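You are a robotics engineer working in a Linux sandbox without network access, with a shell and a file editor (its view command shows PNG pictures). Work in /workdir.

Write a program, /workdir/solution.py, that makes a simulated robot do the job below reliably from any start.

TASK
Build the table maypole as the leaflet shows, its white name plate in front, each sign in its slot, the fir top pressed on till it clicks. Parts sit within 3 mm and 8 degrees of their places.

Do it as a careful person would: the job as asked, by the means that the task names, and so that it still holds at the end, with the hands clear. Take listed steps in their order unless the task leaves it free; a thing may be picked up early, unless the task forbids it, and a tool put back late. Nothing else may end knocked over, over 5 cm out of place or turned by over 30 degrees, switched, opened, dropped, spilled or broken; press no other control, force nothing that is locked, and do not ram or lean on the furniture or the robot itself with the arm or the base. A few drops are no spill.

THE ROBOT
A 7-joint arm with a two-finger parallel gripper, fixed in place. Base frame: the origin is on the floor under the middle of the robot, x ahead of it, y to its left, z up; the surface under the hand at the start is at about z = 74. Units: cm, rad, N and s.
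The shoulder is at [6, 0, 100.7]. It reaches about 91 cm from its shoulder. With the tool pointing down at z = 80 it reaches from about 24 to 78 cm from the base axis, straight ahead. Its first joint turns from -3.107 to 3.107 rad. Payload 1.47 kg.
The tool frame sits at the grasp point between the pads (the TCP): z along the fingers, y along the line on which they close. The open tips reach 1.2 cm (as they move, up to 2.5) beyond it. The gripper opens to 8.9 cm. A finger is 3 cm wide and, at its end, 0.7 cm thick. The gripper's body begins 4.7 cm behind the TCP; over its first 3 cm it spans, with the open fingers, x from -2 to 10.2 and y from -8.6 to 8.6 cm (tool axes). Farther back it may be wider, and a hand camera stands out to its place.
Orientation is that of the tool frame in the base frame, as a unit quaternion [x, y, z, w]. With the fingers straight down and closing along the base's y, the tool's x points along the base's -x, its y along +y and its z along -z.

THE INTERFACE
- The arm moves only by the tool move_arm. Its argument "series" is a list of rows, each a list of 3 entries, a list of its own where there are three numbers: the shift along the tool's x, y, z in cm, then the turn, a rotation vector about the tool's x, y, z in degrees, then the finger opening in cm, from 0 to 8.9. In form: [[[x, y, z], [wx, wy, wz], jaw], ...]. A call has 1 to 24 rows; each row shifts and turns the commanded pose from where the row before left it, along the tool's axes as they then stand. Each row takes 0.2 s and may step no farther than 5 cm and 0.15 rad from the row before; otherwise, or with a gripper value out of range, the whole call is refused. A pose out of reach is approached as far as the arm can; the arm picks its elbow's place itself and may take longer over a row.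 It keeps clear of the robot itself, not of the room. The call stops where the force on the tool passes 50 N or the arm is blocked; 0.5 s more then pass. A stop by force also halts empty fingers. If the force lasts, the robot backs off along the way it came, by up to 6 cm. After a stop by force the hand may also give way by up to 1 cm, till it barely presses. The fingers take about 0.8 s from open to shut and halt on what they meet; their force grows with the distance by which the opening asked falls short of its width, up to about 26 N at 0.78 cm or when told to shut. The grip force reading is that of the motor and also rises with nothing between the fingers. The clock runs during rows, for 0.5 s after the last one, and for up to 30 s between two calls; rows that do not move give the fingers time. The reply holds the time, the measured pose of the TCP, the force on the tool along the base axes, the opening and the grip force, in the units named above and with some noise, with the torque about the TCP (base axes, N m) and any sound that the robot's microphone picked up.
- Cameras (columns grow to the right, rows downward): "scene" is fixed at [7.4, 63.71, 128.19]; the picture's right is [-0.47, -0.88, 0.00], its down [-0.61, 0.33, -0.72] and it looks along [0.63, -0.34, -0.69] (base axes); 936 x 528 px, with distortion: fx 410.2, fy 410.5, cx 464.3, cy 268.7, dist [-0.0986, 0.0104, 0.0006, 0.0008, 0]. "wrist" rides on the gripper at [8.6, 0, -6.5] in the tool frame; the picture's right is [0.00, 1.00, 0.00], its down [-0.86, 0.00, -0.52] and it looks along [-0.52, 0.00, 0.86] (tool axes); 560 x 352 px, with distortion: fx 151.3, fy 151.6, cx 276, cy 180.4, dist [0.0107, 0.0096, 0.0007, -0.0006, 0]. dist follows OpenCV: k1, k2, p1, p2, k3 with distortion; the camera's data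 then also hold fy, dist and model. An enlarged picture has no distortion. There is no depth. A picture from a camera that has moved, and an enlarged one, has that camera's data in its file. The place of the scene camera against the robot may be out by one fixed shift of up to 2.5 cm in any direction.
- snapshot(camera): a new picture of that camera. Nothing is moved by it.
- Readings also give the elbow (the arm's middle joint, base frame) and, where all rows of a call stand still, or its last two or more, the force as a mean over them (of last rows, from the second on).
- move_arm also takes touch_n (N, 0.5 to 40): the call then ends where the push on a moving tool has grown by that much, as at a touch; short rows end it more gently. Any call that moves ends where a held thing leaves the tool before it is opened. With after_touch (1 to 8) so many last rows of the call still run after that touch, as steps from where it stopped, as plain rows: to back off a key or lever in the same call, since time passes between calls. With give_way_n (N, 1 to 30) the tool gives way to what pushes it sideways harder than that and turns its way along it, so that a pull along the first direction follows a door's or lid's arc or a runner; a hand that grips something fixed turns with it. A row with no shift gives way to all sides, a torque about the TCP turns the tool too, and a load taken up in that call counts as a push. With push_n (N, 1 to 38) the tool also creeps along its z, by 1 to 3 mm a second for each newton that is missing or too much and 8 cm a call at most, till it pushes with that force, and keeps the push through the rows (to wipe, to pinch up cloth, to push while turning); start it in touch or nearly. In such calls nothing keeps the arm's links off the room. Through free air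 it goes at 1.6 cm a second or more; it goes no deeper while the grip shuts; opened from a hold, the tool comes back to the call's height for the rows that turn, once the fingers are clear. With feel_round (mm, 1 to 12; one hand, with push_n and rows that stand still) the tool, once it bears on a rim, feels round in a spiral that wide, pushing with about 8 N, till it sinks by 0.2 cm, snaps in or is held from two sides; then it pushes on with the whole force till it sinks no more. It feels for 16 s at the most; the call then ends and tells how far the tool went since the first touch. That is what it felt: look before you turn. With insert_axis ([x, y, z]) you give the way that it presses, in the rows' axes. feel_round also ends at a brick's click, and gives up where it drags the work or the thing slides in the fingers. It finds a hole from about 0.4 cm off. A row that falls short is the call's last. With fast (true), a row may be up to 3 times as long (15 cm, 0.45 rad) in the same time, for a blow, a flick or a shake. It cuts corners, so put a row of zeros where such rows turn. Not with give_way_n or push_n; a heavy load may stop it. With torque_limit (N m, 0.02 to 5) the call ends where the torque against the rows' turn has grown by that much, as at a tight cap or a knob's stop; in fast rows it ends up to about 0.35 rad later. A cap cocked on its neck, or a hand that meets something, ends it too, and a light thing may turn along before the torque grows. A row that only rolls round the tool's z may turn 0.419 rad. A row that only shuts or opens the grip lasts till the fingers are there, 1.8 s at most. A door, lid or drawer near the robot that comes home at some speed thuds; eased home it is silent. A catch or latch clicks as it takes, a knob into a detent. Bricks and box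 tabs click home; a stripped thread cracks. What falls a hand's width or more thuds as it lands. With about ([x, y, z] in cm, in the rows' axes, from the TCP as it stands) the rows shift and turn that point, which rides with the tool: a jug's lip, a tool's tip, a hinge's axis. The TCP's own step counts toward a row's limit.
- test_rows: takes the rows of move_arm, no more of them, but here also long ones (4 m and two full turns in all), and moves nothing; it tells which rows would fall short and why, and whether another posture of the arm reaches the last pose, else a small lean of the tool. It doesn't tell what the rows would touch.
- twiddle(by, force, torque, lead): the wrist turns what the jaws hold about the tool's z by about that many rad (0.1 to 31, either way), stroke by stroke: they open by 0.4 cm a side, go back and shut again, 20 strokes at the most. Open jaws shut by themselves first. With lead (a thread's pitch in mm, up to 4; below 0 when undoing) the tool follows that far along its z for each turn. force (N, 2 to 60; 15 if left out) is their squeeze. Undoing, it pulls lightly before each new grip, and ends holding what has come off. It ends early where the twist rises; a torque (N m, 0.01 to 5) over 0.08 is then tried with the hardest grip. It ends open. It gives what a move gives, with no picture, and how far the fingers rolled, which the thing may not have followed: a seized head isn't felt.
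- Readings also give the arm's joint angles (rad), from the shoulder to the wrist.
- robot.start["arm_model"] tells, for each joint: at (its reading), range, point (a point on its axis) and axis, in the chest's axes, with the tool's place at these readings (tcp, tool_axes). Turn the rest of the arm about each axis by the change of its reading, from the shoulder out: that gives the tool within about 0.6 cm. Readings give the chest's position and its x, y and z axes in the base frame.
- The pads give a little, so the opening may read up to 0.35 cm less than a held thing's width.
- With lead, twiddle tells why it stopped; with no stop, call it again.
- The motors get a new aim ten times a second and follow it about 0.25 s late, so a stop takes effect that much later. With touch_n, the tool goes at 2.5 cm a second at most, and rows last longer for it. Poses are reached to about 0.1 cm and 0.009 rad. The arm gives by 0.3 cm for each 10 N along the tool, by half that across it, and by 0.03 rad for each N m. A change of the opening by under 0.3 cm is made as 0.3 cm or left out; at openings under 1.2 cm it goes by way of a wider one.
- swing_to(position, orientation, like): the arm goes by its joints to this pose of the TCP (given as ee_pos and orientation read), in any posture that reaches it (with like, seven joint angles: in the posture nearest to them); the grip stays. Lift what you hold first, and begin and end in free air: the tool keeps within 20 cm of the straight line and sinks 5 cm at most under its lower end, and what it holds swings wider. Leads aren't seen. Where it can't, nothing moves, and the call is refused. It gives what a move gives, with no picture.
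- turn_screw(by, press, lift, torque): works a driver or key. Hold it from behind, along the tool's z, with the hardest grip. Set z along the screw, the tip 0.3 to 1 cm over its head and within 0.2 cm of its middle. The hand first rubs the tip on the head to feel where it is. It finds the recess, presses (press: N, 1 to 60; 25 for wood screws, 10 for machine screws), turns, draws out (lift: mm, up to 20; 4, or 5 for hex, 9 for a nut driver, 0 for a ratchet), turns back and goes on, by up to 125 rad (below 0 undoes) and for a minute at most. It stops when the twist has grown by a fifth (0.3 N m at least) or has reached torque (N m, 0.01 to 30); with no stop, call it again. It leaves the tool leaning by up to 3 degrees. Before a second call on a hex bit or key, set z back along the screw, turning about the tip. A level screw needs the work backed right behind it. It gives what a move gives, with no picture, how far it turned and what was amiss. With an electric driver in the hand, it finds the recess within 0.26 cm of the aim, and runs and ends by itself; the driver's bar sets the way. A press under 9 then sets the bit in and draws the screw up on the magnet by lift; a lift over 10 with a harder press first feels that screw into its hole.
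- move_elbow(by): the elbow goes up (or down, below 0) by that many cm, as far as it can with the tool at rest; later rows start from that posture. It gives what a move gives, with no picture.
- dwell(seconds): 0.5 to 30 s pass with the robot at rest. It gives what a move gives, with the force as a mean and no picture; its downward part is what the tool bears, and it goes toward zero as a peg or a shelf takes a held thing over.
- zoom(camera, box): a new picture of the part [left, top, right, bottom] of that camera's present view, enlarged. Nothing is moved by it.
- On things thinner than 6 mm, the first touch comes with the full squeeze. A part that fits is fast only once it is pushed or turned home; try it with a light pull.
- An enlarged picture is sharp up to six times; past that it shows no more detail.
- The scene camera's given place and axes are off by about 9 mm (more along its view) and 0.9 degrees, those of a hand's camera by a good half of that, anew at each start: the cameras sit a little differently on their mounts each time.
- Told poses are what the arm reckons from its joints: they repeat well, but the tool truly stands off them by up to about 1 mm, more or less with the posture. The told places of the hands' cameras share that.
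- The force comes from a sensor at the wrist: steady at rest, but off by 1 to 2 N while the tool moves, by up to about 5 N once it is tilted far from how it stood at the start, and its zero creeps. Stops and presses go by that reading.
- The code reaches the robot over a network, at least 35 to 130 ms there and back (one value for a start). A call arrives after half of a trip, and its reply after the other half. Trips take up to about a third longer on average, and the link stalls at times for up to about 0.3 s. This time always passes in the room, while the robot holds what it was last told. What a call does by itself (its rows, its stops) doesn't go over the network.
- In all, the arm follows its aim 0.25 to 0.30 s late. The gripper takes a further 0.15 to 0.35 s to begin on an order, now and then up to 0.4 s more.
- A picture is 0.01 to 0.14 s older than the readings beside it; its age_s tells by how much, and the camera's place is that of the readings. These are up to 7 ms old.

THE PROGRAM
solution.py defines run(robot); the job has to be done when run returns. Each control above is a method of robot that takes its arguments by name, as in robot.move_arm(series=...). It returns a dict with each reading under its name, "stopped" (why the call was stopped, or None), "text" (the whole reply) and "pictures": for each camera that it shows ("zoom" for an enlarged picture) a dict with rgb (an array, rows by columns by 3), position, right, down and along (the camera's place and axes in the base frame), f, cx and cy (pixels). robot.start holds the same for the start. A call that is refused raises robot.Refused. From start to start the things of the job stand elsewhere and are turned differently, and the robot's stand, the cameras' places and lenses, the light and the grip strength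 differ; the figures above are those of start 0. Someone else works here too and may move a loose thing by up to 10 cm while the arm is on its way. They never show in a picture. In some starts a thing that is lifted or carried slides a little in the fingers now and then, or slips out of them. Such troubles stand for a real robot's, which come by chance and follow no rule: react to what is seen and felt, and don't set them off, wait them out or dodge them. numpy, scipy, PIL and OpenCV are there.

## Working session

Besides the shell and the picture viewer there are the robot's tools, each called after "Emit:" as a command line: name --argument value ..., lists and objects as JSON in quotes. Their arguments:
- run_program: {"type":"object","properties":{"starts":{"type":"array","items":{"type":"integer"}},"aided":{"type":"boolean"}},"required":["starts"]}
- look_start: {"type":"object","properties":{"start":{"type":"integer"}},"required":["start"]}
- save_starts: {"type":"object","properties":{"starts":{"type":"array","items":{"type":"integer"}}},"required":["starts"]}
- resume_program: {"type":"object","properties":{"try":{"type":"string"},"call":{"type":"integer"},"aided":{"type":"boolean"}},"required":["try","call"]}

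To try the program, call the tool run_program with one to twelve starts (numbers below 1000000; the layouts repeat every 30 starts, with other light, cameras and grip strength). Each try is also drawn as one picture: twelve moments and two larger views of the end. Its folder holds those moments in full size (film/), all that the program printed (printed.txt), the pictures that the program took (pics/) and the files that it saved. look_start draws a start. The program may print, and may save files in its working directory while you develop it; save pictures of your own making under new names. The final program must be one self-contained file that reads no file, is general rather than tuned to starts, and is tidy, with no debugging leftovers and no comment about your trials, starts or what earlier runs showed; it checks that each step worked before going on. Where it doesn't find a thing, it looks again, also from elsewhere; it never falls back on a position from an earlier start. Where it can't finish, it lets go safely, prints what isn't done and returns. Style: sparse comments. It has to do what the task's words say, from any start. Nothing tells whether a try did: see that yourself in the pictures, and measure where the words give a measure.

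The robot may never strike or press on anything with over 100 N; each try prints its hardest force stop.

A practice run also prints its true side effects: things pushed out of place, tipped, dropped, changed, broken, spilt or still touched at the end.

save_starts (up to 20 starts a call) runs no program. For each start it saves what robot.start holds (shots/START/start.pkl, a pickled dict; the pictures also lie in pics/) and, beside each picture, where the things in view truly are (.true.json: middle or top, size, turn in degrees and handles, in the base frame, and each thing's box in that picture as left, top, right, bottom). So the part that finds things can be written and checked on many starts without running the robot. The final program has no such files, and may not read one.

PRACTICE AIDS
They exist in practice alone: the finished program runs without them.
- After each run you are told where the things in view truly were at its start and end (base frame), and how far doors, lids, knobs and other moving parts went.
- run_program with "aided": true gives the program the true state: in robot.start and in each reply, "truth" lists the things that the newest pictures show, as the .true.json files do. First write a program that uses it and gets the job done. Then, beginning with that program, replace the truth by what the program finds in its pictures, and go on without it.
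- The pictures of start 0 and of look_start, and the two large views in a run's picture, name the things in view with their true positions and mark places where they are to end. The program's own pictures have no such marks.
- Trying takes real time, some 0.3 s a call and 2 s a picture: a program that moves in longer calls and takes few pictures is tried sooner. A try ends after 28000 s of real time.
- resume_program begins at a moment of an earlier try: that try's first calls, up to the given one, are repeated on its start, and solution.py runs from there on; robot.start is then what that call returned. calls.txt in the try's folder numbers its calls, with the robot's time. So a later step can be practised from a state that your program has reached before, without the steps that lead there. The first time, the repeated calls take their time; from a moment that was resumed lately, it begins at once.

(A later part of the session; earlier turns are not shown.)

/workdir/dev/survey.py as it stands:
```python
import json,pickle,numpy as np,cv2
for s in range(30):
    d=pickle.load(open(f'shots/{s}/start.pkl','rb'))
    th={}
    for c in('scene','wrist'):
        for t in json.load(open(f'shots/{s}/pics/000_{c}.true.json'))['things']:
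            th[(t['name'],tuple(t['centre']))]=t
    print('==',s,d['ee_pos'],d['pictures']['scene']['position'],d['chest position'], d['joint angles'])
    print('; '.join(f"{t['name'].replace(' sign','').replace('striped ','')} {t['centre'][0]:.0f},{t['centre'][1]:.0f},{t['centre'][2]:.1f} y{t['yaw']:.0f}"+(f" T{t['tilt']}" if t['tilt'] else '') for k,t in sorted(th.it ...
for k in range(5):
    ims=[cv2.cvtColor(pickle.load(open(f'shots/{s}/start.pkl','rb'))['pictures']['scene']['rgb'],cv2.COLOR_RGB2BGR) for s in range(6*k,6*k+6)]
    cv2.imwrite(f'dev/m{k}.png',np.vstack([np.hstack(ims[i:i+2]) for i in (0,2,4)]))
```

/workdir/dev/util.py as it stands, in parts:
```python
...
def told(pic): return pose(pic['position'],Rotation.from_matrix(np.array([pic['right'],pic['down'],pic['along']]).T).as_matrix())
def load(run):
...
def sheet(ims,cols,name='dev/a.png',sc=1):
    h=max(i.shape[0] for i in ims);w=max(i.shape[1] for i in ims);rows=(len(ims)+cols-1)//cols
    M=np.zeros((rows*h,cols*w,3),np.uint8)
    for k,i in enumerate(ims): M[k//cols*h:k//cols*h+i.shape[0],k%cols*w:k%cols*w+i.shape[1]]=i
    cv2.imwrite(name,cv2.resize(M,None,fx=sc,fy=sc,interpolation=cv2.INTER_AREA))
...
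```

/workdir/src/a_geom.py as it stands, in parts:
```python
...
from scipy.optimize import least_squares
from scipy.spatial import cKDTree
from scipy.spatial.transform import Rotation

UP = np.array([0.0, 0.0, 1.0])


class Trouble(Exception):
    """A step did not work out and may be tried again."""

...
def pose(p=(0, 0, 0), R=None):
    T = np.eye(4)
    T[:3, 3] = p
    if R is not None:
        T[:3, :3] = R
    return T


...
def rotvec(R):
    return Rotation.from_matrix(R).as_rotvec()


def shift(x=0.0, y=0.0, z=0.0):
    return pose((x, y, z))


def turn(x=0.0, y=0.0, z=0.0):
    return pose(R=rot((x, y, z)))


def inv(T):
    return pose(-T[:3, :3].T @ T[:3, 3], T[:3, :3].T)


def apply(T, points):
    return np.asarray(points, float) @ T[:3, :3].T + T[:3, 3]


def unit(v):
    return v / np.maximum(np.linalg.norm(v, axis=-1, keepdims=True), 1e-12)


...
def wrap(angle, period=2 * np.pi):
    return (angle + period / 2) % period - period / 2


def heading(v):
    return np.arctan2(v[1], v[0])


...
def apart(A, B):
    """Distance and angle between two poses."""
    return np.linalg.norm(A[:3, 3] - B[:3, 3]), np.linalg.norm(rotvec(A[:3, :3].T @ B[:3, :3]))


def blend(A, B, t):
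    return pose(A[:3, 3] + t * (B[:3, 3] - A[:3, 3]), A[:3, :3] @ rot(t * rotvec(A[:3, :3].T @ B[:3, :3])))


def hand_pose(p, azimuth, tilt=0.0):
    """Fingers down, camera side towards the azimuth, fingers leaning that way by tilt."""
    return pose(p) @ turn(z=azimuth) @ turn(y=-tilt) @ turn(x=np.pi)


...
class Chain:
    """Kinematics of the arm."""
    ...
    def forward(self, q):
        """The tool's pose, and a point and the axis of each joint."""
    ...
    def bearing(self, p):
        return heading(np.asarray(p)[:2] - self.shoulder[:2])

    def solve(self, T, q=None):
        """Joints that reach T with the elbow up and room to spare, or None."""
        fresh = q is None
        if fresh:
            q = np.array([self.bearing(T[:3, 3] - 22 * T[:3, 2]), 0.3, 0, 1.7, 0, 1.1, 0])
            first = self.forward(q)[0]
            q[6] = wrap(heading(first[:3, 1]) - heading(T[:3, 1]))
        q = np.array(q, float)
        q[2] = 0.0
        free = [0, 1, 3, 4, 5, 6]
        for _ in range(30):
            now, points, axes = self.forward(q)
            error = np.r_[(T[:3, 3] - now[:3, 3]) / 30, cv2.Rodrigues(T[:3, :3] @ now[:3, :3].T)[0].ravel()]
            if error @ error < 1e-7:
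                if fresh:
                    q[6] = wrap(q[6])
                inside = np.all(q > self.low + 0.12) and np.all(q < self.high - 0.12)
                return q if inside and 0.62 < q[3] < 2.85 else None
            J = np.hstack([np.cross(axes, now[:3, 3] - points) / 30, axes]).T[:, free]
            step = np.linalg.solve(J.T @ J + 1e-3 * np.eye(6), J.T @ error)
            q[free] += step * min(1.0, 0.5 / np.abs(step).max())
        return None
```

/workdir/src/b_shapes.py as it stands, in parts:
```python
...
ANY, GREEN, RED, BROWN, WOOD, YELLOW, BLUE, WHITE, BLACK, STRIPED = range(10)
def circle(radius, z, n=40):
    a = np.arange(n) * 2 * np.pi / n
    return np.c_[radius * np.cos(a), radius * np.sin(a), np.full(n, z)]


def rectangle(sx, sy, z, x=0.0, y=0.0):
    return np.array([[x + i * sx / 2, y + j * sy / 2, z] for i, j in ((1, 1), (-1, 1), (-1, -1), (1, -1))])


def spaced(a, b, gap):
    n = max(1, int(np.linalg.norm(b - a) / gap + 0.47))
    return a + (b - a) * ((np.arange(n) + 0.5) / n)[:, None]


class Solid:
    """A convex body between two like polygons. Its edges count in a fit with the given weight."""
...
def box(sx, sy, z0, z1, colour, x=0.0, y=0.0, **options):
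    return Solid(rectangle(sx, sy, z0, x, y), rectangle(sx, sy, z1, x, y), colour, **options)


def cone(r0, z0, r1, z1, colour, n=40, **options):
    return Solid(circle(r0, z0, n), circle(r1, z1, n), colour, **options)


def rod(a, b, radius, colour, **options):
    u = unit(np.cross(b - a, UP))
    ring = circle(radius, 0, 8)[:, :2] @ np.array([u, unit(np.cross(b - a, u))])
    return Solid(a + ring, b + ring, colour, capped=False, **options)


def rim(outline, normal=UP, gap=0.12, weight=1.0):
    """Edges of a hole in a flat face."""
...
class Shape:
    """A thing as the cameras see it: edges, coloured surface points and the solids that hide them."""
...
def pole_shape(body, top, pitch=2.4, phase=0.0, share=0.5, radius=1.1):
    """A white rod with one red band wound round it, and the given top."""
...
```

```bash
cd /workdir && cat > dev/t7.py <<'E'
for f in('src/a_geom.py','src/b_shapes.py','src/c_vision.py','dev/dims0.py','dev/util.py'): exec(open(f).read())
ims=[]
for run in('007_start4','007_start22'):
    V,M,TT=load(run)
    print([v.tag for v in V][:14]); print([t for t in TT if t['name'] in('leaflet','sign holder','maypole foot') or 'board' in t['name'] or 'lea' in t['name']])
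    ims+=[v.rgb[:,:,::-1] for v in V if v.tag in('calib','over')][:5]+[v.rgb[:,:,::-1] for v in V if v.tag=='survey'][4:5]
sheet(ims,3)
E
python3 dev/t7.py
```

```text
['over', 'survey', 'survey', 'survey', 'survey', 'survey', 'survey', 'calib', 'calib', 'calib', 'calib', 'calib', 'little fir top', 'little fir top']
[{'name': 'peg board', 'centre': [23.7, 69.7, 75.2], 'size': [20.0, 6.0, 2.4], 'yaw': -59.0, 'tilt': 0, 'foot_top_z': [74.0, 76.4]}, {'name': 'maypole foot', 'centre': [33.9, 42.4, 76.1], 'size': [14.0, 14.0, 4.2], 'yaw': -45.0, 'tilt': 0, 'foot_top_z': [74.0, 78.2]}, {'name': 'leaflet', 'centre': [55.9, 49.0, 87.3], 'size': [42.0, 19.3, 26.5], 'yaw': -39.0, 'tilt': 0, 'foot_top_z': [74.0, 100.5]}, {'name': 'sign holder', 'centre': [48.3, 24.4, 74.8], 'size': [20.0, 10.0, 1.6], 'yaw': -71.0, 'tilt': 0, 'foot_top_z': [74.0, 75.6]}]
['over', 'survey', 'survey', 'survey', 'survey', 'survey', 'survey', 'calib', 'calib', 'calib', 'calib', 'calib', 'green fir sign', 'green fir sign']
[{'name': 'peg board', 'centre': [33.1, 74.7, 75.2], 'size': [20.0, 6.0, 2.4], 'yaw': -52.0, 'tilt': 0, 'foot_top_z': [74.0, 76.4]}, {'name': 'maypole foot', 'centre': [41.0, 49.5, 76.1], 'size': [14.0, 14.0, 4.2], 'yaw': -45.0, 'tilt': 0, 'foot_top_z': [74.0, 78.2]}, {'name': 'leaflet', 'centre': [62.2, 69.6, 87.3], 'size': [42.0, 19.3, 26.5], 'yaw': -44.0, 'tilt': 0, 'foot_top_z': [74.0, 100.5]}, {'name': 'sign holder', 'centre': [52.5, 20.9, 74.8], 'size': [20.0, 10.0, 1.6], 'yaw': -44.0, 'tilt': 0, 'foot_top_z': [74.0, 75.6]}]
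```

View /workdir/dev/a.png

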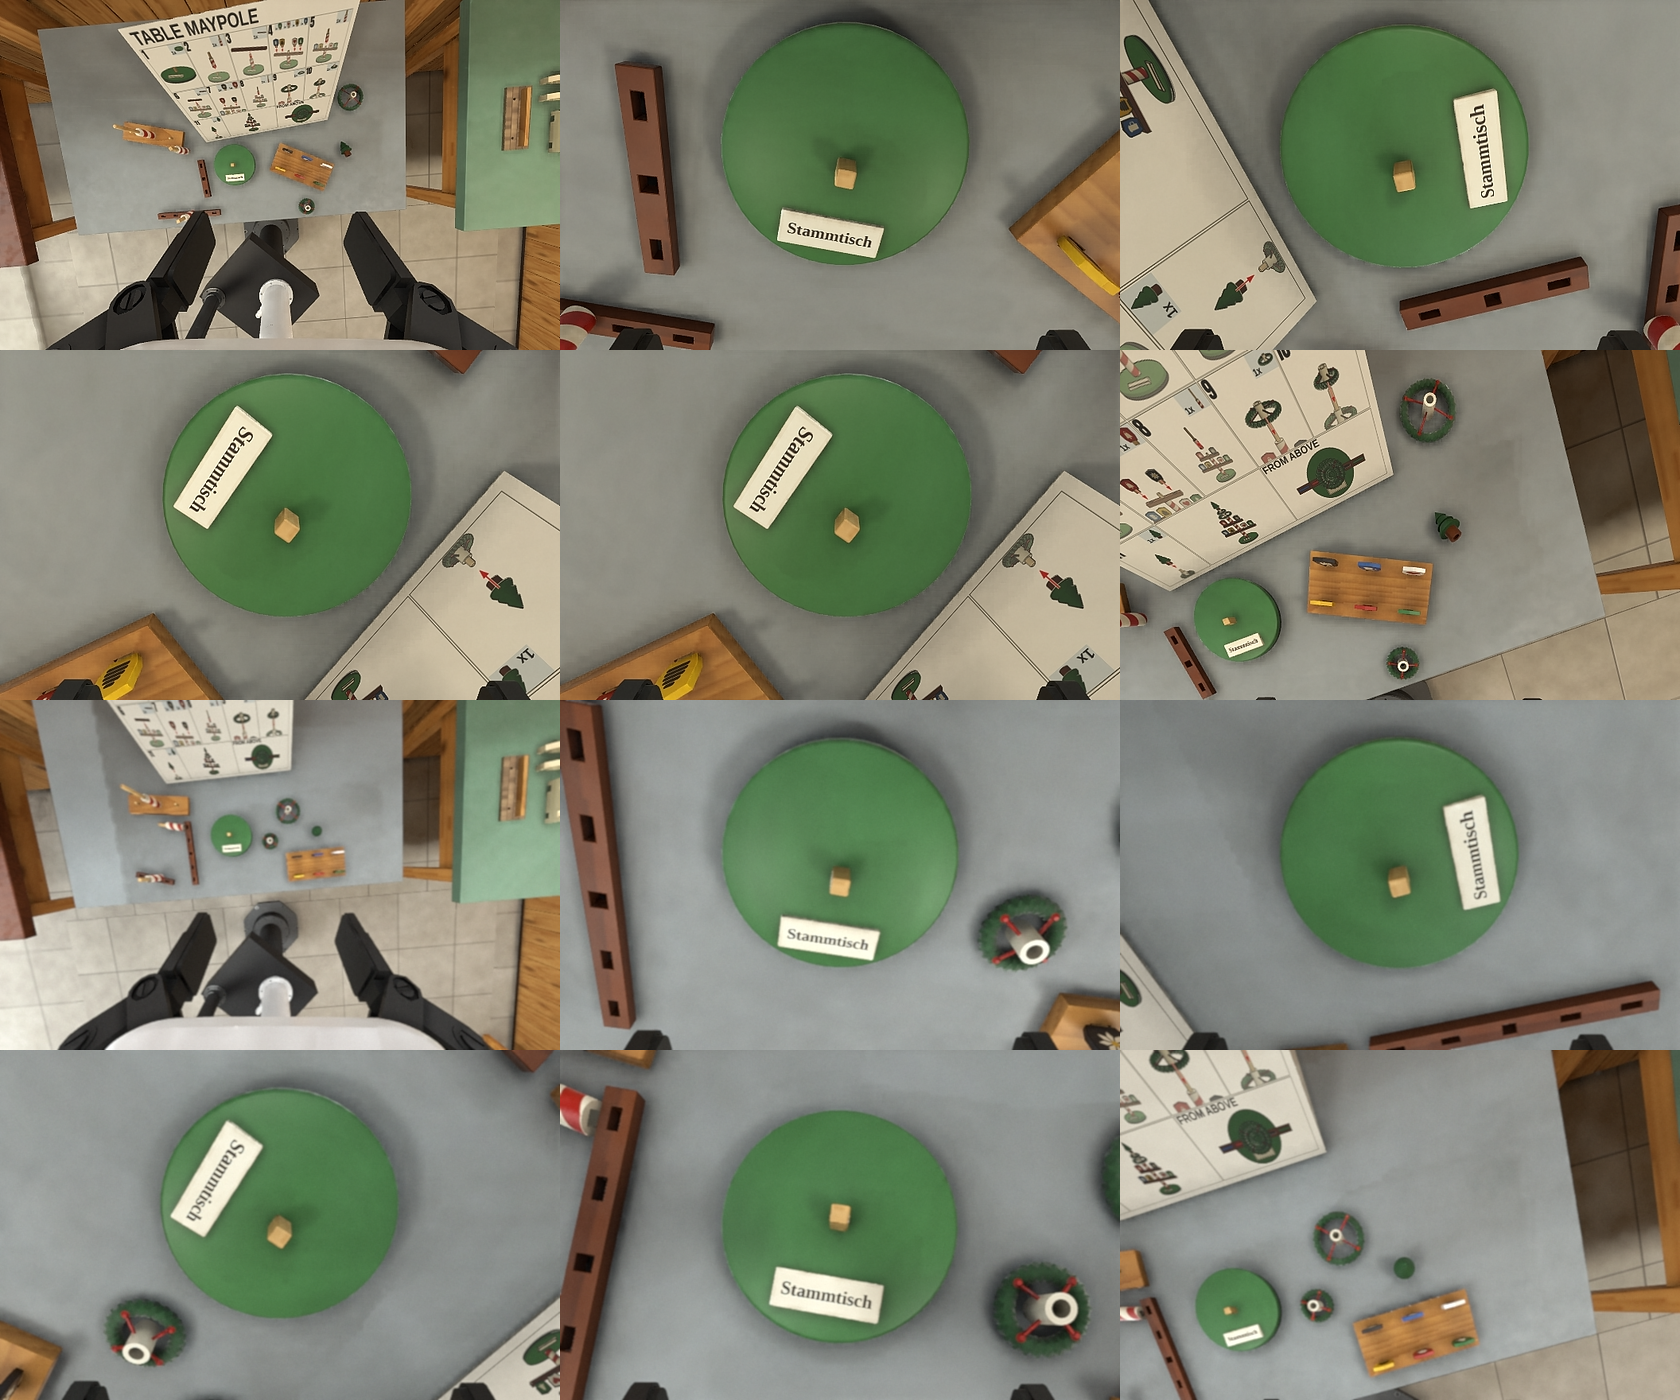

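```bash
cd /workdir && cat > src/b2_parts.py <<'E'


def foot_shape():
    return Shape([cone(7.0, 0, 7.0, 0.8, BLACK, 96, weight=0.3), cone(6.95, 0.8, 6.9, 1.9, GREEN, 96, weight=0.3),
                  cone(6.9, 1.9, 6.5, 2.4, GREEN, 96, weight=0.3), box(1, 1, 2.4, 4.18, WOOD, bevel=0.1, weight=2),
                  box(6.2, 2.2, 2.4, 2.52, WHITE, y=-4.29, bevel=0.05)], gap=0.2)


def arm_shape(length, slots):
    holes = [rectangle(1.1, 1.1, 1.18)] + [rectangle(1.5, 0.7, 1.18, x) for x in slots]
    return Shape([box(length - 0.08, 1.97, 0, 1.18, BROWN)], [rim(hole) for hole in holes])


def sign_shape(colour):
    half = [(1.19, 0, 1.1), (1.7, 0, 2.27), (1.7, 0, 4.48)]
    face = np.array(half + [(0, 0, 4.98)] + [(-x, y, z) for x, y, z in half[::-1]])

    def paint(p, n, colours):
        return np.where((np.abs(p[:, 0]) < 1.25) & (np.abs(p[:, 2] - 3.05) < 1.35), ANY, colours)
    return Shape([Solid(face - (0, 0.295, 0), face + (0, 0.295, 0), colour, bevel=0.06),
                  box(1.38, 0.59, 0, 1.1, WOOD, bevel=0.06)], paint=paint, gap=0.11)


def wreath_shape(radius):
    tube = circle(0.545, 0, 10)[:, [0, 2, 1]] + (radius, 0, 0.6)
    ring = [Solid(apply(turn(z=a), tube), apply(turn(z=a + np.pi / 8), tube), GREEN, capped=False, weight=0.2)
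            for a in np.arange(16) * np.pi / 8]
    spokes = [rod(*apply(turn(z=a), [(0.9, 0, 1.6), (radius - 0.17, 0, 1.16)]), 0.12, RED, weight=0.4)
              for a in (np.arange(4) + 0.5) * np.pi / 2]
    return Shape([cone(0.9, 0, 0.9, 2.8, WHITE)] + ring + spokes, [rim(circle(0.54, 2.8))])


def fir_shape():
    return Shape([cone(1.0, 0, 1.0, 1.6, BROWN), cone(1.8, 1.6, 1.8, 1.86, GREEN), cone(1.8, 1.86, 1.1, 2.9, GREEN),
                  cone(1.5, 2.9, 0.7, 4.2, GREEN), cone(1.0, 4.2, 0.06, 5.8, GREEN)], gap=0.12)


def leaflet_shape():
    sheet = np.array([(-21, -9.65, 0), (21, -9.65, 0), (21, 3.8, 26.5), (-21, 3.8, 26.5)])
    prop = np.array([(0, -9.0, 0), (0, 9.65, 0), (0, 1.5, 20)])
    return Shape([Solid(sheet, sheet + (0, 0.1, -0.05), WHITE),
                  Solid(prop - (14, 0, 0), prop + (14, 0, 0), ANY, weight=0)], gap=0.4)


def tip_reach(jaw):
    """How far the finger tips stand beyond the TCP."""
    return np.sqrt(5.5 ** 2 - (jaw / 2 - 0.9) ** 2) - 3.0


def finger_poses(jaw):
    return [turn(z=a) @ shift(0, jaw / 2, tip_reach(jaw)) for a in (0, np.pi)]


FINGER = Shape([box(3.2, 0.8, -4, 0, BLACK, y=0.4), box(3.2, 1.5, -6, -2, BLACK, y=0.75)], gap=0.5)
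E
cat > src/e_motion.py <<'E'


# ---------------------------------------------------------------- moving

def hand_boxes(jaw):
    """Boxes round the hand, as middles and half sizes. All but the fingers have a margin."""
    y, z = jaw / 2, tip_reach(jaw)
    finger = [(-1.5, 1.5, y, y + 0.75, z - 2, z - 0.4), (-1.1, 1.1, y, y + 0.75, z - 1, z),
              (-1.65, 1.65, y, y + 1.6, z - 6, z - 2), (-1.9, 1.9, y, y + 4.4, -9, z - 4.6)]
    body = [(-2.6, 2.6, -6, 6, -9, -4.5), (-4.6, 4.6, -6, 6, -17, -7.2), (6.2, 10.8, -2.2, 2.2, -9.5, -4.1),
            (3, 9, -1.5, 1.5, -14, -8), (-7.4, -3, -3.5, 3.5, -14, -8.2)]
    boxes = np.array(finger + [(a, b, -d, -c, e, f) for a, b, c, d, e, f in finger] + body).reshape(-1, 3, 2)
    return boxes.mean(2), (boxes[..., 1] - boxes[..., 0]) / 2


class Room:
    """Tells how clear of the things and the table the arm is, with that opening and that load."""

    def __init__(self, chain, things, jaw, load=None):
        self.chain, self.jaw, self.load = chain, jaw, load
        self.cloud = np.vstack([apply(T, shape.cloud) for shape, T in things] + [np.zeros((1, 3))])
        self.tree = cKDTree(self.cloud)

    def hand_gap(self, H, jaw=None):
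        middles, halves = hand_boxes(self.jaw if jaw is None else jaw)
        gap = np.min(apply(H, middles)[:, 2] - halves @ np.abs(H[2, :3])) - TABLE
        p = apply(inv(H), self.cloud)
        p = p[np.all((p > (middles - halves).min(0) - 4) & (p < (middles + halves).max(0) + 4), axis=1)]
        if len(p):
            gap = min(gap, (np.abs(p[:, None] - middles) - halves).max(2).min())
        return min(gap, 4.0)

    def load_gap(self, points):
        return min(self.tree.query(points, distance_upper_bound=4.0)[0].min(), 4.0)

    def link_gap(self, H, joints):
        line = np.vstack([spaced(joints[3], joints[4], 3), spaced(joints[4], joints[6], 3), joints[[4, 6]],
                          apply(H, [(0, 0, -19), (0, 0, -25)])])
        return min(self.tree.query(line, distance_upper_bound=11.0)[0].min(), line[:, 2].min() - TABLE) - 7.0

    def gap(self, q):
        H, joints, _ = self.chain.forward(q)
        gaps = [self.hand_gap(H), self.link_gap(H, joints), np.linalg.norm((H[:3, 3] - self.chain.shoulder)[:2]) - 22]
        if self.load is not None:
            points = apply(H, self.load)
            gaps += [self.load_gap(points), points[:, 2].min() - TABLE]
        return min(gaps)

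    def route(self, start, goal, clear=2.5):
        """Joint positions between which straight moves lead from start to goal."""
        chain, rng = self.chain, np.random.default_rng(1)
        ends, nodes = np.array([start, goal]), [start, goal]
        for q, rise, inward in itertools.product((start, goal, (start + goal) / 2), (4, 9, 15, 24), (0, 8, 18)):
            H = chain.forward(q)[0]
            nodes.append(chain.solve(pose(rise * UP - inward * unit((H[:3, 3] - chain.shoulder) * (1, 1, 0))) @ H, q))
        for t in rng.random(30):
            q = start + t * (goal - start) + rng.normal(size=7) * (0.3, 0.3, 0, 0.3, 0.2, 0.2, 0.5)
            nodes.append(q if chain.allows(q) else None)
        nodes = np.array([q for q in nodes if q is not None])
        slack = np.array([self.gap(start), self.gap(goal)]) - 0.25

        def free(q):
            return self.gap(q) > min(clear, np.min(slack + 0.15 * np.linalg.norm((ends - q) * LEVERS, axis=1)))
        nodes = nodes[[free(q) for q in nodes]]
        lengths = np.linalg.norm((nodes[:, None] - nodes) * LEVERS, axis=2) + 4
        proven = set()
        while True:
            before = dijkstra(lengths, indices=1, return_predecessors=True)[1]
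            if before[0] < 0:
                raise Trouble('no clear way for the arm')
            path = [0]
            while path[-1] != 1:
                path.append(before[path[-1]])
            for a, b in sorted(set(zip(path, path[1:])) - proven):
                steps = rng.permutation(spaced(nodes[a] * LEVERS, nodes[b] * LEVERS, 1.5)) / LEVERS
                if not all(free(q) for q in steps):
                    lengths[a, b] = lengths[b, a] = 0
                    break
                proven.add((a, b))
            else:
                return nodes[path]


class Arm:
    """The robot's controls and its newest readings."""

    def __init__(self, robot):
        self.robot, self.chain = robot, Chain(robot.start)
        self.read(robot.start)
        self.aim, self.jaw = self.hand, OPEN

    def read(self, reply):
        self.hand = pose(reply['ee_pos'], Rotation.from_quat(reply['orientation']).as_matrix())
        self.joints = np.array(reply['joint angles'])
        self.width = reply['grip_width']
        self.force = np.array(reply.get('mean force', reply['force']))
        self.reply = reply

    def posture(self):
        return self.chain.solve(self.aim, self.joints, strict=False)

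    def follow(self, poses, **options):
        """Goes through the poses; tells whether it got to the end."""
        for k in range(0, len(poses), 24):
            rows = []
            for T in poses[k:k + 24]:
                step = inv(self.aim) @ T
                rows.append([step[:3, 3].tolist(), np.degrees(rotvec(step[:3, :3])).tolist(), float(self.jaw)])
                self.aim = T
            self.read(self.robot.move_arm(series=rows, **options))
            if self.reply['stopped'] or apart(self.hand, self.aim)[0] > 1.5 or 'push_n' in options:
                self.aim = self.hand
                return False
        return True

    def line(self, T, step=3.0, **options):
        distance, angle = apart(self.aim, T)
        n = int(max(distance / step, angle / 0.13)) + 1
        return self.follow([blend(self.aim, T, (k + 1) / n) for k in range(n)], **options)

    def set_jaw(self, opening):
        self.jaw = min(opening, OPEN)
        self.follow([self.aim])

    def swing(self, T, q):
        self.read(self.robot.swing_to(position=T[:3, 3].tolist(), like=q.tolist(),
                                      orientation=Rotation.from_matrix(T[:3, :3]).as_quat().tolist()))
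        self.aim = self.hand

    def travel(self, T, room):
        """Goes to T round all that is in the way."""
        start, goal = self.posture(), self.chain.solve(T)
        if start is None or goal is None:
            raise Trouble('a pose is out of reach')
        path = room.route(start, goal)
        for a, b in zip(path, path[1:]):
            fine = [self.chain.forward(a + t * (b - a))[0] for t in np.linspace(0, 1, 21)]
            n = int(20 * max(max(d / 4.5, w / 0.135) for d, w in map(apart, fine, fine[1:]))) + 1
            if not self.follow([self.chain.forward(a + (k + 1) / n * (b - a))[0] for k in range(n)]):
                raise Trouble('the arm was stopped on its way')
            if abs(self.joints[2]) > 0.3 and room.gap(b) > 2.4:
                self.swing(self.aim, b)
E
python3 - <<'E'
import re
s=open('/workdir/src/a_geom.py').read()
s=s.replace("from scipy.spatial import cKDTree","from scipy.sparse.csgraph import dijkstra\nfrom scipy.spatial import cKDTree")
s=s.replace("UP = np.array([0.0, 0.0, 1.0])\n","UP = np.array([0.0, 0.0, 1.0])\nTABLE = 74.0\nOPEN = 8.9\nLEVERS = np.array([55, 55, 30, 45, 25, 28, 12.0])  # about how far the hand goes for a rad of each joint\n")
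s=s.replace('''    def solve(self, T, q=None):
        """Joints that reach T with the elbow up and room to spare, or None."""''','''    def allows(self, q):
        spare = np.array([0.2, 0.15, 0.2, 0.3, 0.3, 0.3, 0.35])
        return np.all(q > self.low + spare) and np.all(q < self.high - spare) and q[3] > 0.62 and q[5] > 0.25

    def solve(self, T, q=None, strict=True):
        """Joints that reach T with the elbow up and room to spare, or None."""''')
s=s.replace('''                inside = np.all(q > self.low + 0.12) and np.all(q < self.high - 0.12)
                return q if inside and 0.62 < q[3] < 2.85 else None''','''                return q if self.allows(q) or not strict else None''')
open('/workdir/src/a_geom.py','w').write(s)
E
cat > dev/phys.py <<'E'
import pickle
SH={'maypole foot':foot_shape(),'leaflet':leaflet_shape(),'sign holder':Shape([box(20,10,0,1.6,WOOD)],gap=0.25),'peg board':Shape([box(20,6,0,1.2,WOOD)],gap=0.25),
 'striped pole section':pole_shape(5.5,[box(1,1,5.3,8.5,WOOD,bevel=.1)],2.68,1.75,.49,1.108),'striped pole tip':pole_shape(5.5,[cone(.5,5.5,.5,12.5,WOOD)],2.68,1.75,.49,1.108),
 'long cross arm':arm_shape(22,(-9,-4.6,4.6,9)),'short cross arm':arm_shape(13.2,(-4.6,4.6)),'large wreath':wreath_shape(3.68),'small wreath':wreath_shape(2.27),'little fir top':fir_shape()}
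def run(robot):
    np.set_printoptions(precision=3,suppress=True,linewidth=160)
    try: main(robot)
    except Exception:
        import traceback; print(traceback.format_exc())
    pickle.dump(LOG,open('log.pkl','wb')); print(' '*2500)
LOG=[]
def main(robot):
    a=Arm(robot); C=a.chain
    w=robot.start['pictures']['wrist']; told=lambda pic:pose(pic['position'],np.array([pic['right'],pic['down'],pic['along']]).T); M=inv(a.hand)@told(w)
    S=robot.start['pictures']['scene']
    def keep(tag,o):
        LOG.append(dict(tag=tag,cam='zoom',pic={k:v for k,v in o['pictures']['zoom'].items() if k!='rgb'},p=a.hand[:3,3],R=a.hand[:3,:3],q=a.joints,w=a.width,truth=o.get('truth'))); return o
    def zoom(tag,X,mag):
        c=apply(inv(a.hand@M),X); u,v=w['cx']+w['f']*c[0]/c[2],w['cy']+w['f']*c[1]/c[2]; p,q=280/mag,176/mag; u=np.clip(u,p,560-p); v=np.clip(v,q,352-q)
        return keep(tag,robot.zoom(camera='wrist',box=[u-p,v-q,u+p,v+q]))
    def scene(tag,X,mag=6):
        c=apply(inv(told(S)),X); x=c[:2]/c[2]; r2=x@x; x=x*(1+S['dist'][0]*r2+S['dist'][1]*r2*r2)
        u,v=S['cx']+S['f']*x[0],S['cy']+S['f']*x[1]; p,h=468/mag,264/mag; u=np.clip(u,p,936-p); v=np.clip(v,h,528-h)
        return keep(tag,robot.zoom(camera='scene',box=[u-p,v-h,u+p,v+h]))
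    def show(tag):
        o=a.reply; print('##',tag,o['t'],o['ee_pos'],(a.hand-a.aim)[:3,3],a.force,o['grip_width'],str(o['stopped'])[:30],'j3 %.2f'%a.joints[2],{k:v for k,v in o.items() if k not in('stopped','text','t','ee_pos','orientation','force','mean force','torque','grip_width','grip_force','joint angles','elbow','chest position','chest axes','truth','pictures') and 'joints' not in k})
    a.line(pose([*a.hand[:2,3],112],a.hand[:3,:3]))
    H=hand_pose([6+44*np.cos(.7),44*np.sin(.7),120],.7,.45); a.swing(H,C.solve(H))
    T={}
    for o in (zoom('over',a.hand[:3,3],1),robot.start,zoom('o',[40,40,74],3),zoom('o',[20,60,74],3),zoom('o',[60,20,74],3)):
        for t in o['truth']:
            if 'sign' in t['name'] and t['name'] not in SH: SH[t['name']]=sign_shape(RED)
            if t['name'] in SH and not any(k[0]==t['name'] and np.linalg.norm(P[:2,3]-t['centre'][:2])<1 for k,P in T.items()):
                T[t['name'],sum(k[0]==t['name'] for k in T)]=pose([*t['centre'][:2],t['foot_top_z'][0]])@turn(z=np.radians(t['yaw']))
    print(len(T)); F=T['maypole foot',0]; fy=heading(F[:3,0])
    def room(but=None,load=None): return Room(C,[(SH[k[0]],P) for k,P in T.items() if k!=but],a.width,load)
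    for az,tl,h in((0,0,10),(1.6,0,10),(-1.6,0,10),(0,-.4,12),(1.2,-.5,12),(-1.2,-.5,12),(0,.5,12),(0,0,25)):
        try: a.travel(hand_pose(apply(F,[0,0,2.4]),fy+np.pi/2+az,tl)@shift(-4,0,-h),room()); zoom('calib',apply(F,[0,0,2.4]),2.2 if h<20 else 4); show('cal')
        except Trouble as e: print(e)
    plan=[('striped pole section',1,0,2.4,5.7,4.5,4,1.8),('long cross arm',0,0,7.9,2.68,4.5,2,3.0),('yellow skep sign',0,-4.6,8,4.7,3,1,1.1),('white heart sign',0,4.6,8,4.7,3,1,1.1),('blue stein sign',0,-9,8,4.7,3,1,1.1),('green fir sign',0,9,8,4.7,3,1,1.1),
      ('striped pole section',0,0,9.1,5.7,4,4,1.8),('short cross arm',0,0,14.6,2.68,4.5,2,3.0),('red bell sign',0,-4.6,14.7,4.7,3,1,1.1),('black flower sign',0,4.6,14.7,4.7,3,1,1.1),('striped pole tip',0,0,15.8,8.4,4,4,1.8),('large wreath',0,0,21.3,4.4,4,4,7),('small wreath',0,0,24.1,4.4,4,4,4.2),('little fir top',0,0,26.9,2.85,6,4,1.4)]
    for name,k,x,z,g,op,sym,depth in plan:
        P=T[name,k]; c=P[:3,3]; y=heading(P[:3,0]); az=C.bearing(c)+wrap(y-C.bearing(c),2*np.pi/sym); H=hand_pose(c+g*UP,az)
        a.set_jaw(op); a.travel(shift(z=8)@H,room()); o=zoom(name+' pre',c+2*UP,3.5)
        t=min([t for t in o['truth'] if t['name']==name],key=lambda t:np.linalg.norm(c-t['centre']),default=None)
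        if t is None or np.linalg.norm(c[:2]-t['centre'][:2])>0.3: print('## MOVED',name,c,t)
        a.line(H); zoom(name+' at',c+2*UP,2.5); a.set_jaw(0); show(name+' grip'); G=inv(a.hand)@P; G[1,3]=0; a.line(shift(z=6)@H); zoom(name+' held',c+8*UP,2.5); show('up')
        goal=F@shift(x,0,z)@turn(z=(np.pi/2 if sym==4 else 0)+y-az if sym>1 else 0); E=goal@inv(G)
        a.travel(shift(z=depth+4)@E,room((name,k),apply(G,SH[name].cloud))); show('over'); zoom(name+' over',apply(F,[x,0,z+depth+1]),2.5)
        U=shift(z=depth+0.4)@E; a.line(U); 
        for i in range(3):
            e=(U-a.hand)[:3,3]; print('## err',e,rotvec(U[:3,:3]@a.hand[:3,:3].T))
            if np.linalg.norm(e[:2])<0.02: break
            a.line(U@inv(a.hand)@a.aim)
        o=zoom(name+' hover',apply(F,[x,0,z+depth+1]),3); print('## truth',[(apply(inv(F),t['centre']).round(2).tolist(),t['yaw'],t['tilt']) for t in o['truth'] if t['name']==name])
        ok=a.line(shift(z=-0.9)@a.aim,step=0.1,touch_n=2); show('touch')
        if not ok:
            a.follow([a.aim]*3,push_n=4,feel_round=3); show('feel'); print(a.reply['text'][-400:])
        a.line(pose([*a.aim[:2,3],E[2,3]-0.3],a.aim[:3,:3]),step=0.2,touch_n=5); show('down'); print('## rest',(a.hand-E)[:3,3])
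        if 'top' in name:
            for i in range(12): a.line(shift(z=-0.15)@a.aim); show('press')
            zoom(name+' pressed',apply(F,[x,0,z+depth+1]),3)
        a.set_jaw(a.width+1.2); show('open'); a.line(shift(z=max(6,depth))@a.aim); T[name,k]=goal
        zoom(name+' done',apply(F,[x,0,z+2]),3)
        o=scene(name,apply(F,[0,0,z]),2.5); print('## truth',[(t['name'][:14],apply(inv(F),t['centre']).round(2).tolist(),t['yaw'],t['tilt']) for t in o['truth'] if np.linalg.norm(np.array(t['centre'][:2])-F[:2,3])<11 and (t['name']==name or 'arm' in t['name'] or 'top' in name)])
    d=heading(S['position']-np.array([15,45,100]))
    for dd,j in((0,8.9),(-1.57,8.9),(0,2.2),(-1.57,0)):
        a.set_jaw(j); a.travel(hand_pose([15,45,105],d+dd),room()); scene('grip',a.hand[:3,3]+5*UP,1.5)
E
cat src/a_geom.py src/b_shapes.py src/b2_parts.py src/e_motion.py dev/phys.py > solution.py && python3 -c "import solution" && python3 dev/survey.py | cut -c1-150 | head -5
```

```text
== 0 [46.19, 26.75, 99.99] [  7.4   63.71 128.19] [-0.01, -0.0, 100.7] [0.428, 0.024, 0.162, 1.918, -0.005, 1.201, -2.55]
black flower 48,21,77.0 y-34; blue stein 54,17,77.0 y-34; green fir 56,8,77.0 y-34; large wreath 57,34,75.4 y-154; little fir top 77,25,75.3 y128 T113
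== 1 [1.71, 36.81, 104.34] [  5.35  63.23 127.49] [-0.01, -0.01, 100.72] [1.655, -0.368, 0.026, 2.187, 0.01, 1.323, -1.464]
black flower 45,14,77.0 y-51; blue stein 49,9,77.0 y-51; green fir 49,-0,77.0 y-51; large wreath 47,28,75.4 y-87; little fir top 66,16,76.8 y-15; long
== 2 [22.17, 41.07, 105.66] [ 39.66 -47.45 144.05] [-0.02, 0.0, 100.68] [1.175, -0.133, 0.019, 1.929, 0.002, 1.342, -1.948]
```

Emit:
run_program --starts '[1,11,14]' --aided true

```text
start 1: the program ran to its end; ended at 68 s after 52 calls; force stops 0; side effects: none; picture: runs/010_start1/film.png
truly, at the start (base frame, cm): striped pole section middle [9.8, 70.4, 78.2], turned -20.0 degrees; long cross arm middle [1.8, 50.5, 74.6], turned 153.0 degrees; striped pole section middle [11.5, 40.2, 78.2], turned -98.0 degrees; short cross arm middle [13.8, 53.9, 74.6], turned -8.0 degrees; striped pole tip middle [27.8, 58.2, 81.4], turned -51.0 degrees; blue stein sign middle [49.4, 8.8, 77.0], turned -51.0 degrees; yellow skep sign middle [40.1, 10.1, 77.0], turned -51.0 degrees; white heart sign middle [53.6, 3.5, 77.0], turned -51.0 degrees; green fir sign middle [48.7, -0.5, 77.0], turned -51.0 degrees; red bell sign middle [44.4, 4.8, 77.0], turned -51.0 degrees; black flower sign middle [45.1, 14.1, 77.0], turned -51.0 degrees; large wreath middle [47.0, 27.8, 75.4], turned -87.0 degrees; small wreath middle [62.3, 26.2, 75.4], turned -89.0 degrees; little fir top middle [65.5, 16.4, 76.8], turned -15.0 degrees; maypole foot middle [33.9, 35.4, 76.1], turned -45.0 degrees; peg board middle [27.8, 58.2, 75.2], turned -51.0 degrees
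truly, at the end (base frame, cm): striped pole section middle [9.8, 70.4, 78.2], turned -20.0 degrees; long cross arm middle [4.9, 50.5, 74.6], turned 136.0 degrees; striped pole section middle [34.0, 35.4, 80.6], turned -135.0 degrees; short cross arm middle [13.8, 53.9, 74.6], turned -8.0 degrees; striped pole tip middle [27.8, 58.2, 81.4], turned -51.0 degrees; blue stein sign middle [49.4, 8.8, 77.0], turned -51.0 degrees; yellow skep sign middle [40.1, 10.1, 77.0], turned -51.0 degrees; white heart sign middle [53.6, 3.5, 77.0], turned -51.0 degrees; green fir sign middle [48.7, -0.5, 77.0], turned -51.0 degrees; red bell sign middle [44.4, 4.8, 77.0], turned -51.0 degrees; black flower sign middle [45.1, 14.1, 77.0], turned -51.0 degrees; large wreath middle [47.0, 27.8, 75.4], turned -87.0 degrees; small wreath middle [62.3, 26.2, 75.4], turned -89.0 degrees; little fir top middle [65.5, 16.4, 76.8], turned -15.0 degrees; peg board middle [27.8, 58.2, 75.2], turned -51.0 degrees; maypole foot middle [33.9, 35.4, 76.1], turned -45.0 degrees

start 11: the program ran to its end; ended at 32 s after 21 calls; force stops 0; side effects: none; picture: runs/010_start11/film.png
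truly, at the start (base frame, cm): striped pole section middle [21.3, 37.8, 78.2], turned -175.0 degrees; long cross arm middle [10.2, 53.9, 74.6], turned 131.0 degrees; striped pole section middle [29.7, 70.6, 78.2], turned 73.0 degrees; short cross arm middle [40.2, 53.5, 74.6], turned 42.0 degrees; striped pole tip middle [24.8, 58.4, 81.4], turned -20.0 degrees; blue stein sign middle [58.2, 12.3, 77.0], turned -28.0 degrees; yellow skep sign middle [49.2, 9.8, 77.0], turned -28.0 degrees; white heart sign middle [64.3, 9.2, 77.0], turned -28.0 degrees; green fir sign middle [61.3, 3.5, 77.0], turned -28.0 degrees; red bell sign middle [55.3, 6.6, 77.0], turned -28.0 degrees; black flower sign middle [52.2, 15.5, 77.0], turned -28.0 degrees; large wreath middle [58.4, 38.7, 75.4], turned -135.0 degrees; small wreath middle [66.7, 20.7, 75.4], turned 3.0 degrees; little fir top middle [68.9, 0.5, 76.8], turned -27.0 degrees; maypole foot middle [41.0, 35.4, 76.1], turned -45.0 degrees; sign holder middle [56.8, 9.5, 74.8], turned -28.0 degrees
truly, at the end (base frame, cm): striped pole section middle [21.3, 37.8, 78.2], turned -175.0 degrees; long cross arm middle [10.2, 53.9, 74.6], turned 131.0 degrees; striped pole section middle [29.7, 70.6, 78.2], turned 73.0 degrees; short cross arm middle [40.2, 53.5, 74.6], turned 42.0 degrees; striped pole tip middle [24.8, 58.4, 81.4], turned -20.0 degrees; blue stein sign middle [58.2, 12.3, 77.0], turned -28.0 degrees; yellow skep sign middle [49.2, 9.8, 77.0], turned -28.0 degrees; white heart sign middle [64.3, 9.2, 77.0], turned -28.0 degrees; green fir sign middle [61.3, 3.5, 77.0], turned -28.0 degrees; red bell sign middle [55.3, 6.6, 77.0], turned -28.0 degrees; black flower sign middle [52.2, 15.5, 77.0],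 turned -28.0 degrees; large wreath middle [58.4, 38.7, 75.4], turned -135.0 degrees; small wreath middle [66.7, 20.7, 75.4], turned 3.0 degrees; little fir top middle [68.9, 0.5, 76.8], turned -27.0 degrees; maypole foot middle [41.0, 35.4, 76.1], turned -45.0 degrees; peg board middle [24.8, 58.4, 75.2], turned -20.0 degrees

start 14: the program ran to its end; ended at 171 s after 154 calls; force stops 0; side effects: none; picture: runs/010_start14/film.png
truly, at the start (base frame, cm): striped pole section middle [9.5, 76.4, 78.2], turned -144.0 degrees; long cross arm middle [13.2, 38.2, 74.6], turned 151.0 degrees; striped pole section middle [31.2, 63.5, 78.2], turned -168.0 degrees; short cross arm middle [19.0, 49.5, 74.6], turned -82.0 degrees; striped pole tip middle [18.8, 66.2, 81.4], turned -46.0 degrees; blue stein sign middle [43.0, 25.4, 77.0], turned -19.0 degrees; yellow skep sign middle [34.5, 21.5, 77.0], turned -19.0 degrees; white heart sign middle [49.4, 23.2, 77.0], turned -19.0 degrees; green fir sign middle [47.4, 17.2, 77.0], turned -19.0 degrees; red bell sign middle [40.9, 19.3, 77.0], turned -19.0 degrees; black flower sign middle [36.5, 27.6, 77.0], turned -19.0 degrees; large wreath middle [42.2, 48.0, 75.4], turned -158.0 degrees; small wreath middle [60.9, 9.9, 75.4], turned -130.0 degrees; little fir top middle [59.7, 25.4, 76.8], turned -49.0 degrees; sign holder middle [42.0, 22.4, 74.8], turned -19.0 degrees; maypole foot middle [30.4, 38.9, 76.1], turned -45.0 degrees
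truly, at the end (base frame, cm): striped pole section middle [9.5, 76.4, 78.2], turned -144.0 degrees; long cross arm middle [30.4, 39.0, 82.5], turned -45.0 degrees; striped pole section middle [30.4, 38.9, 80.6], turned 135.0 degrees; short cross arm middle [19.0, 49.5, 74.6], turned -82.0 degrees; striped pole tip middle [18.8, 66.2, 81.4], turned -46.0 degrees; blue stein sign middle [24.0, 45.3, 84.5], turned -46.0 degrees; yellow skep sign middle [27.2, 42.2, 84.5], turned -45.0 degrees; white heart sign middle [33.7, 35.7, 84.5], turned -45.0 degrees; green fir sign middle [36.8, 32.6, 84.5], turned -45.0 degrees; red bell sign middle [40.9, 19.3, 77.0], turned -19.0 degrees; black flower sign middle [36.5, 27.6, 77.0], turned -19.0 degrees; large wreath middle [42.2, 48.0, 75.4], turned -158.0 degrees; little fir top middle [59.7, 25.4, 76.8], turned -49.0 degrees; maypole foot middle [30.4, 38.9, 76.1], turned -45.0 degrees; sign holder middle [42.0, 22.4, 74.8], turned -19.0 degrees; leaflet middle [58.8, 59.9, 87.3], turned -50.0 degrees
```

```bash
cd /workdir && for s in 1 11; do grep -v '^ *$' runs/010_start$s/printed.txt | tail -12 | cut -c1-220; done; grep -v '^ *$' runs/010_start14/printed.txt | grep -v -e '## up' -e '## open' -e '## over' | cut -c1-200
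```

```text
## long cross arm grip 64.8 [1.78, 50.47, 76.59] [-0.02 -0.03 -0.09] [ 0.17  0.02 -0.08] 2.01 None j3 0.06 {}
## up 66.0 [1.78, 50.4, 82.62] [-0.02 -0.1  -0.06] [ 0.1  0.2 -0.6] 2.01 None j3 0.09 {}
Traceback (most recent call last):
  File "solution.py", line 504, in run
    try: main(robot)
         ~~~~^^^^^^^
  File "solution.py", line 546, in main
    a.travel(shift(z=depth+4)@E,room((name,k),apply(G,SH[name].cloud))); show('over'); zoom(name+' over',apply(F,[x,0,z+depth+1]),2.5)
    ~~~~~~~~^^^^^^^^^^^^^^^^^^^^^^^^^^^^^^^^^^^^^^^^^^^^^^^^^^^^^^^^^^^
  File "solution.py", line 495, in travel
    raise Trouble('the arm was stopped on its way')
<run_path>.Trouble: the arm was stopped on its way
a pose is out of reach
## cal 30.4 [38.23, 32.48, 101.35] [ 0.059 -0.091 -0.05 ] [-0.1 -0.2  0. ] 8.88 None j3 0.09 {}
Traceback (most recent call last):
  File "solution.py", line 504, in run
    try: main(robot)
         ~~~~^^^^^^^
  File "solution.py", line 541, in main
    a.set_jaw(op); a.travel(shift(z=8)@H,room()); o=zoom(name+' pre',c+2*UP,3.5)
                   ~~~~~~~~^^^^^^^^^^^^^^^^^^^^^
  File "solution.py", line 489, in travel
    raise Trouble('a pose is out of reach')
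<run_path>.Trouble: a pose is out of reach
16
## cal 7.7 [27.65, 36.04, 86.31] [ 0.079 -0.031 -0.089] [-0.4  0.5  0.1] 8.88 None j3 0.27 {}
## cal 10.7 [33.37, 36.18, 86.28] [ 0.06   0.025 -0.12 ] [-0.1  0.9  0. ] 8.88 None j3 0.27 {}
## cal 16.2 [27.8, 41.8, 86.33] [ 0.145 -0.01  -0.07 ] [ 0.1  0.3 -0.1] 8.88 None j3 0.17 {}
## cal 19.5 [31.08, 39.69, 88.91] [-0.019  0.091 -0.1  ] [ 0.   0.3 -0.1] 8.88 None j3 0.24 {}
## cal 23.4 [29.52, 40.94, 88.86] [0. 0. 0.] [-0.3  0.8  0.1] 8.88 None j3 -0.02 {}
## cal 27.9 [32.36, 38.02, 88.75] [-0.093  0.024 -0.099] [-0.5  0.2 -0.2] 8.88 None j3 -0.22 {}
a pose is out of reach
## cal 30.6 [27.58, 36.0, 101.4] [ 0.009 -0.071  0.001] [ 0.   0.5 -0.3] 8.88 None j3 -0.14 {}
## striped pole section grip 39.2 [31.15, 63.53, 79.83] [-0.05  0.03  0.13] [-0.09  0.37  0.16] 2.21 None j3 -0.01 {}
## err [-0.063 -0.021  0.05 ] [-0.001 -0.006 -0.003]
## err [ 0.097 -0.001  0.03 ] [-0.002  0.003 -0.003]
## err [-0.023 -0.011 -0.04 ] [-0.002  0.003  0.006]
## truth [([-41.3, 11.74, 4.2], -144.0, 0), ([0.0, 0.0, 8.8], 135.0, 1)]
## touch 48.9 [30.45, 38.93, 83.55] [ 0.012  0.032 -0.02 ] [ 0.1  0.7 -0.4] 2.21 None j3 -0.15 {}
## down 51.4 [30.48, 38.96, 82.24] [0. 0. 0.] [-0.4 -0.2  1.3] 2.21 stopped in row 9: the force on j3 -0.15 {'stopped in row 9': "the force on the tool changed by as much as was asked; the commanded p
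## rest [0.053 0.031 0.01 ]
## truth [('striped pole s', [0.0, 0.0, 6.6], 136.0, 0)]
## long cross arm grip 63.0 [13.16, 38.21, 76.62] [-0.04  0.01 -0.06] [-0.17  0.47  0.15] 1.99 None j3 0.08 {}
## err [0.077 0.001 0.02 ] [-0.004  0.004 -0.001]
## err [-0.033  0.011  0.03 ] [-0.002 -0.005 -0.003]
## err [ 0.067 -0.029 -0.06 ] [0.003 0.001 0.004]
## truth [([0.0, 0.0, 11.8], -45.0, 0)]
## touch 76.7 [30.47, 38.81, 86.99] [-0.079 -0.054 -0.02 ] [-0.3  0.7 -0.6] 1.99 None j3 0.05 {}
## down 80.3 [30.47, 38.91, 84.5] [0. 0. 0.] [-0.2  0.7  0.3] 1.99 stopped in row 14: the force o j3 0.06 {'stopped in row 14': "the force on the tool changed by as much as was asked; the commanded po
## rest [ 0.033  0.029 -0.02 ]
## truth [('long cross arm', [0.0, 0.0, 8.5], -45.0, 0)]
## yellow skep sign grip 88.1 [34.56, 21.44, 79.09] [ 0.06 -0.06 -0.11] [-0.36  0.51 -0.37] 0.61 None j3 -0.12 {}
## err [0.035 0.073 0.   ] [-0.007  0.    -0.008]
## err [-0.005 -0.017  0.   ] [0.003 0.003 0.   ]
## truth [([-4.67, 0.0, 12.0], -45.0, 0)]
## touch 96.4 [27.18, 42.03, 87.19] [-0.051 -0.135  0.   ] [0.2 0.4 0.1] 0.61 None j3 0.20 {}
## down 97.9 [27.2, 42.13, 86.35] [-0.031 -0.035  0.06 ] [-0.4  0.9  1.1] 0.61 None j3 0.20 {}
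## rest [ 0.005  0.037 -0.24 ]
## truth [('long cross arm', [0.07, 0.07, 8.5], -45.0, 0), ('yellow skep si', [-4.6, 0.07, 10.5], -45.0, 0)]
## white heart sign grip 109.3 [49.51, 23.27, 79.13] [ 0.11  0.07 -0.07] [-0.4   0.3  -0.22] 0.61 None j3 -0.12 {}
## err [-0.032  0.117  0.07 ] [-0.007 -0.    -0.002]
## err [ 0.028 -0.063 -0.03 ] [-0.    -0.001 -0.002]
## err [-0.012  0.047 -0.   ] [-0.    -0.001 -0.002]
## truth [([4.67, 0.0, 12.0], -44.0, 0)]
## touch 119.8 [33.7, 35.64, 87.36] [0. 0. 0.] [0.3 0.3 0.6] 0.61 stopped in row 10: the force o j3 0.07 {'stopped in row 10': "the force on the tool changed by as much as was asked; the commanded pos
## feel 126.3 [33.94, 35.53, 86.31] [0. 0. 0.] [ 0.61 -0.45  3.01] 0.61 stopped in row 3: it sank and  j3 0.07 {'the tool went since the first touch': [0.17, -0.09, -0.85], 'stopped in row 3': 'it san
.082, 0.068, 2.269, -0.009, 0.785, 1.686]
elbow: [10.8, 5.89, 129.49]
joints allow a turn about the tool's z of: [1.396, -4.712]
the tool went since the first touch: [0.17, -0.09, -0.85]
chest position: [0.02, 0.01, 100.71]
chest axes: [[1.0, 0.0, 0.0], [0.0, 1.0, 0.0], [0.0, 0.0, 1.0]]
stopped in row 3: it sank and bears again, or is held from two sides; the commanded pose is now the measured one
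## down 127.1 [33.92, 35.54, 86.31] [-0.02  0.01 -0.02] [-0.1  0.4  1. ] 0.61 None j3 0.07 {}
## rest [ 0.222 -0.037 -0.32 ]
## truth [('long cross arm', [-0.07, 0.07, 8.5], -45.0, 0), ('white heart si', [4.6, 0.07, 10.5], -45.0, 0)]
## blue stein sign grip 135.8 [43.03, 25.41, 79.21] [0.03 0.01 0.01] [ 0.13  0.61 -0.19] 0.61 None j3 -0.06 {}
## err [ 0.065 -0.043  0.04 ] [0.001 0.004 0.003]
## err [-0.045 -0.023  0.06 ] [ 0.003 -0.001 -0.003]
## err [-0.045  0.087  0.01 ] [ 0.002  0.001 -0.003]
## truth [([-9.12, 0.07, 12.0], -46.0, 1)]
## touch 147.0 [24.04, 45.27, 87.3] [ 0.021  0.011 -0.119] [-0.1  0.6 -0.2] 0.61 None j3 0.30 {}
## down 148.8 [24.01, 45.27, 86.29] [-0.009  0.011 -0.12 ] [-0.7  0.4 -0.2] 0.61 None j3 0.30 {}
## rest [-0.035  0.033 -0.42 ]
## truth [('long cross arm', [0.0, 0.0, 8.5], -45.0, 1), ('blue stein sig', [-9.05, -0.0, 10.4], -46.0, 1)]
## green fir sign grip 158.3 [47.4, 17.16, 79.19] [ 0.   -0.04 -0.01] [-0.04  0.52  0.  ] 0.61 None j3 -0.13 {}
## err [ 0.023 -0.023  0.02 ] [0.004 0.    0.003]
## err [ 0.003 -0.003  0.04 ] [-0.003 -0.001 -0.005]
## truth [([9.05, 0.0, 12.0], -45.0, 0)]
## touch 165.6 [36.82, 32.52, 87.23] [ 0.023  0.017 -0.08 ] [-0.1  0.4 -0.3] 0.61 None j3 0.07 {}
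## down 167.2 [36.83, 32.49, 86.35] [ 0.033 -0.013 -0.04 ] [-0.1  0.7  0.2] 0.61 None j3 0.07 {}
## rest [ 0.057 -0.037 -0.34 ]
## truth [('long cross arm', [-0.07, 0.07, 8.5], -45.0, 0), ('green fir sign', [8.98, 0.07, 10.5], -45.0, 0)]
Traceback (most recent call last):
  File "solution.py", line 504, in run
    try: main(robot)
         ~~~~^^^^^^^
  File "solution.py", line 541, in main
    a.set_jaw(op); a.travel(shift(z=8)@H,room()); o=zoom(name+' pre',c+2*UP,3.5)
                   ~~~~~~~~^^^^^^^^^^^^^^^^^^^^^
  File "solution.py", line 489, in travel
    raise Trouble('a pose is out of reach')
<run_path>.Trouble: a pose is out of reach
```

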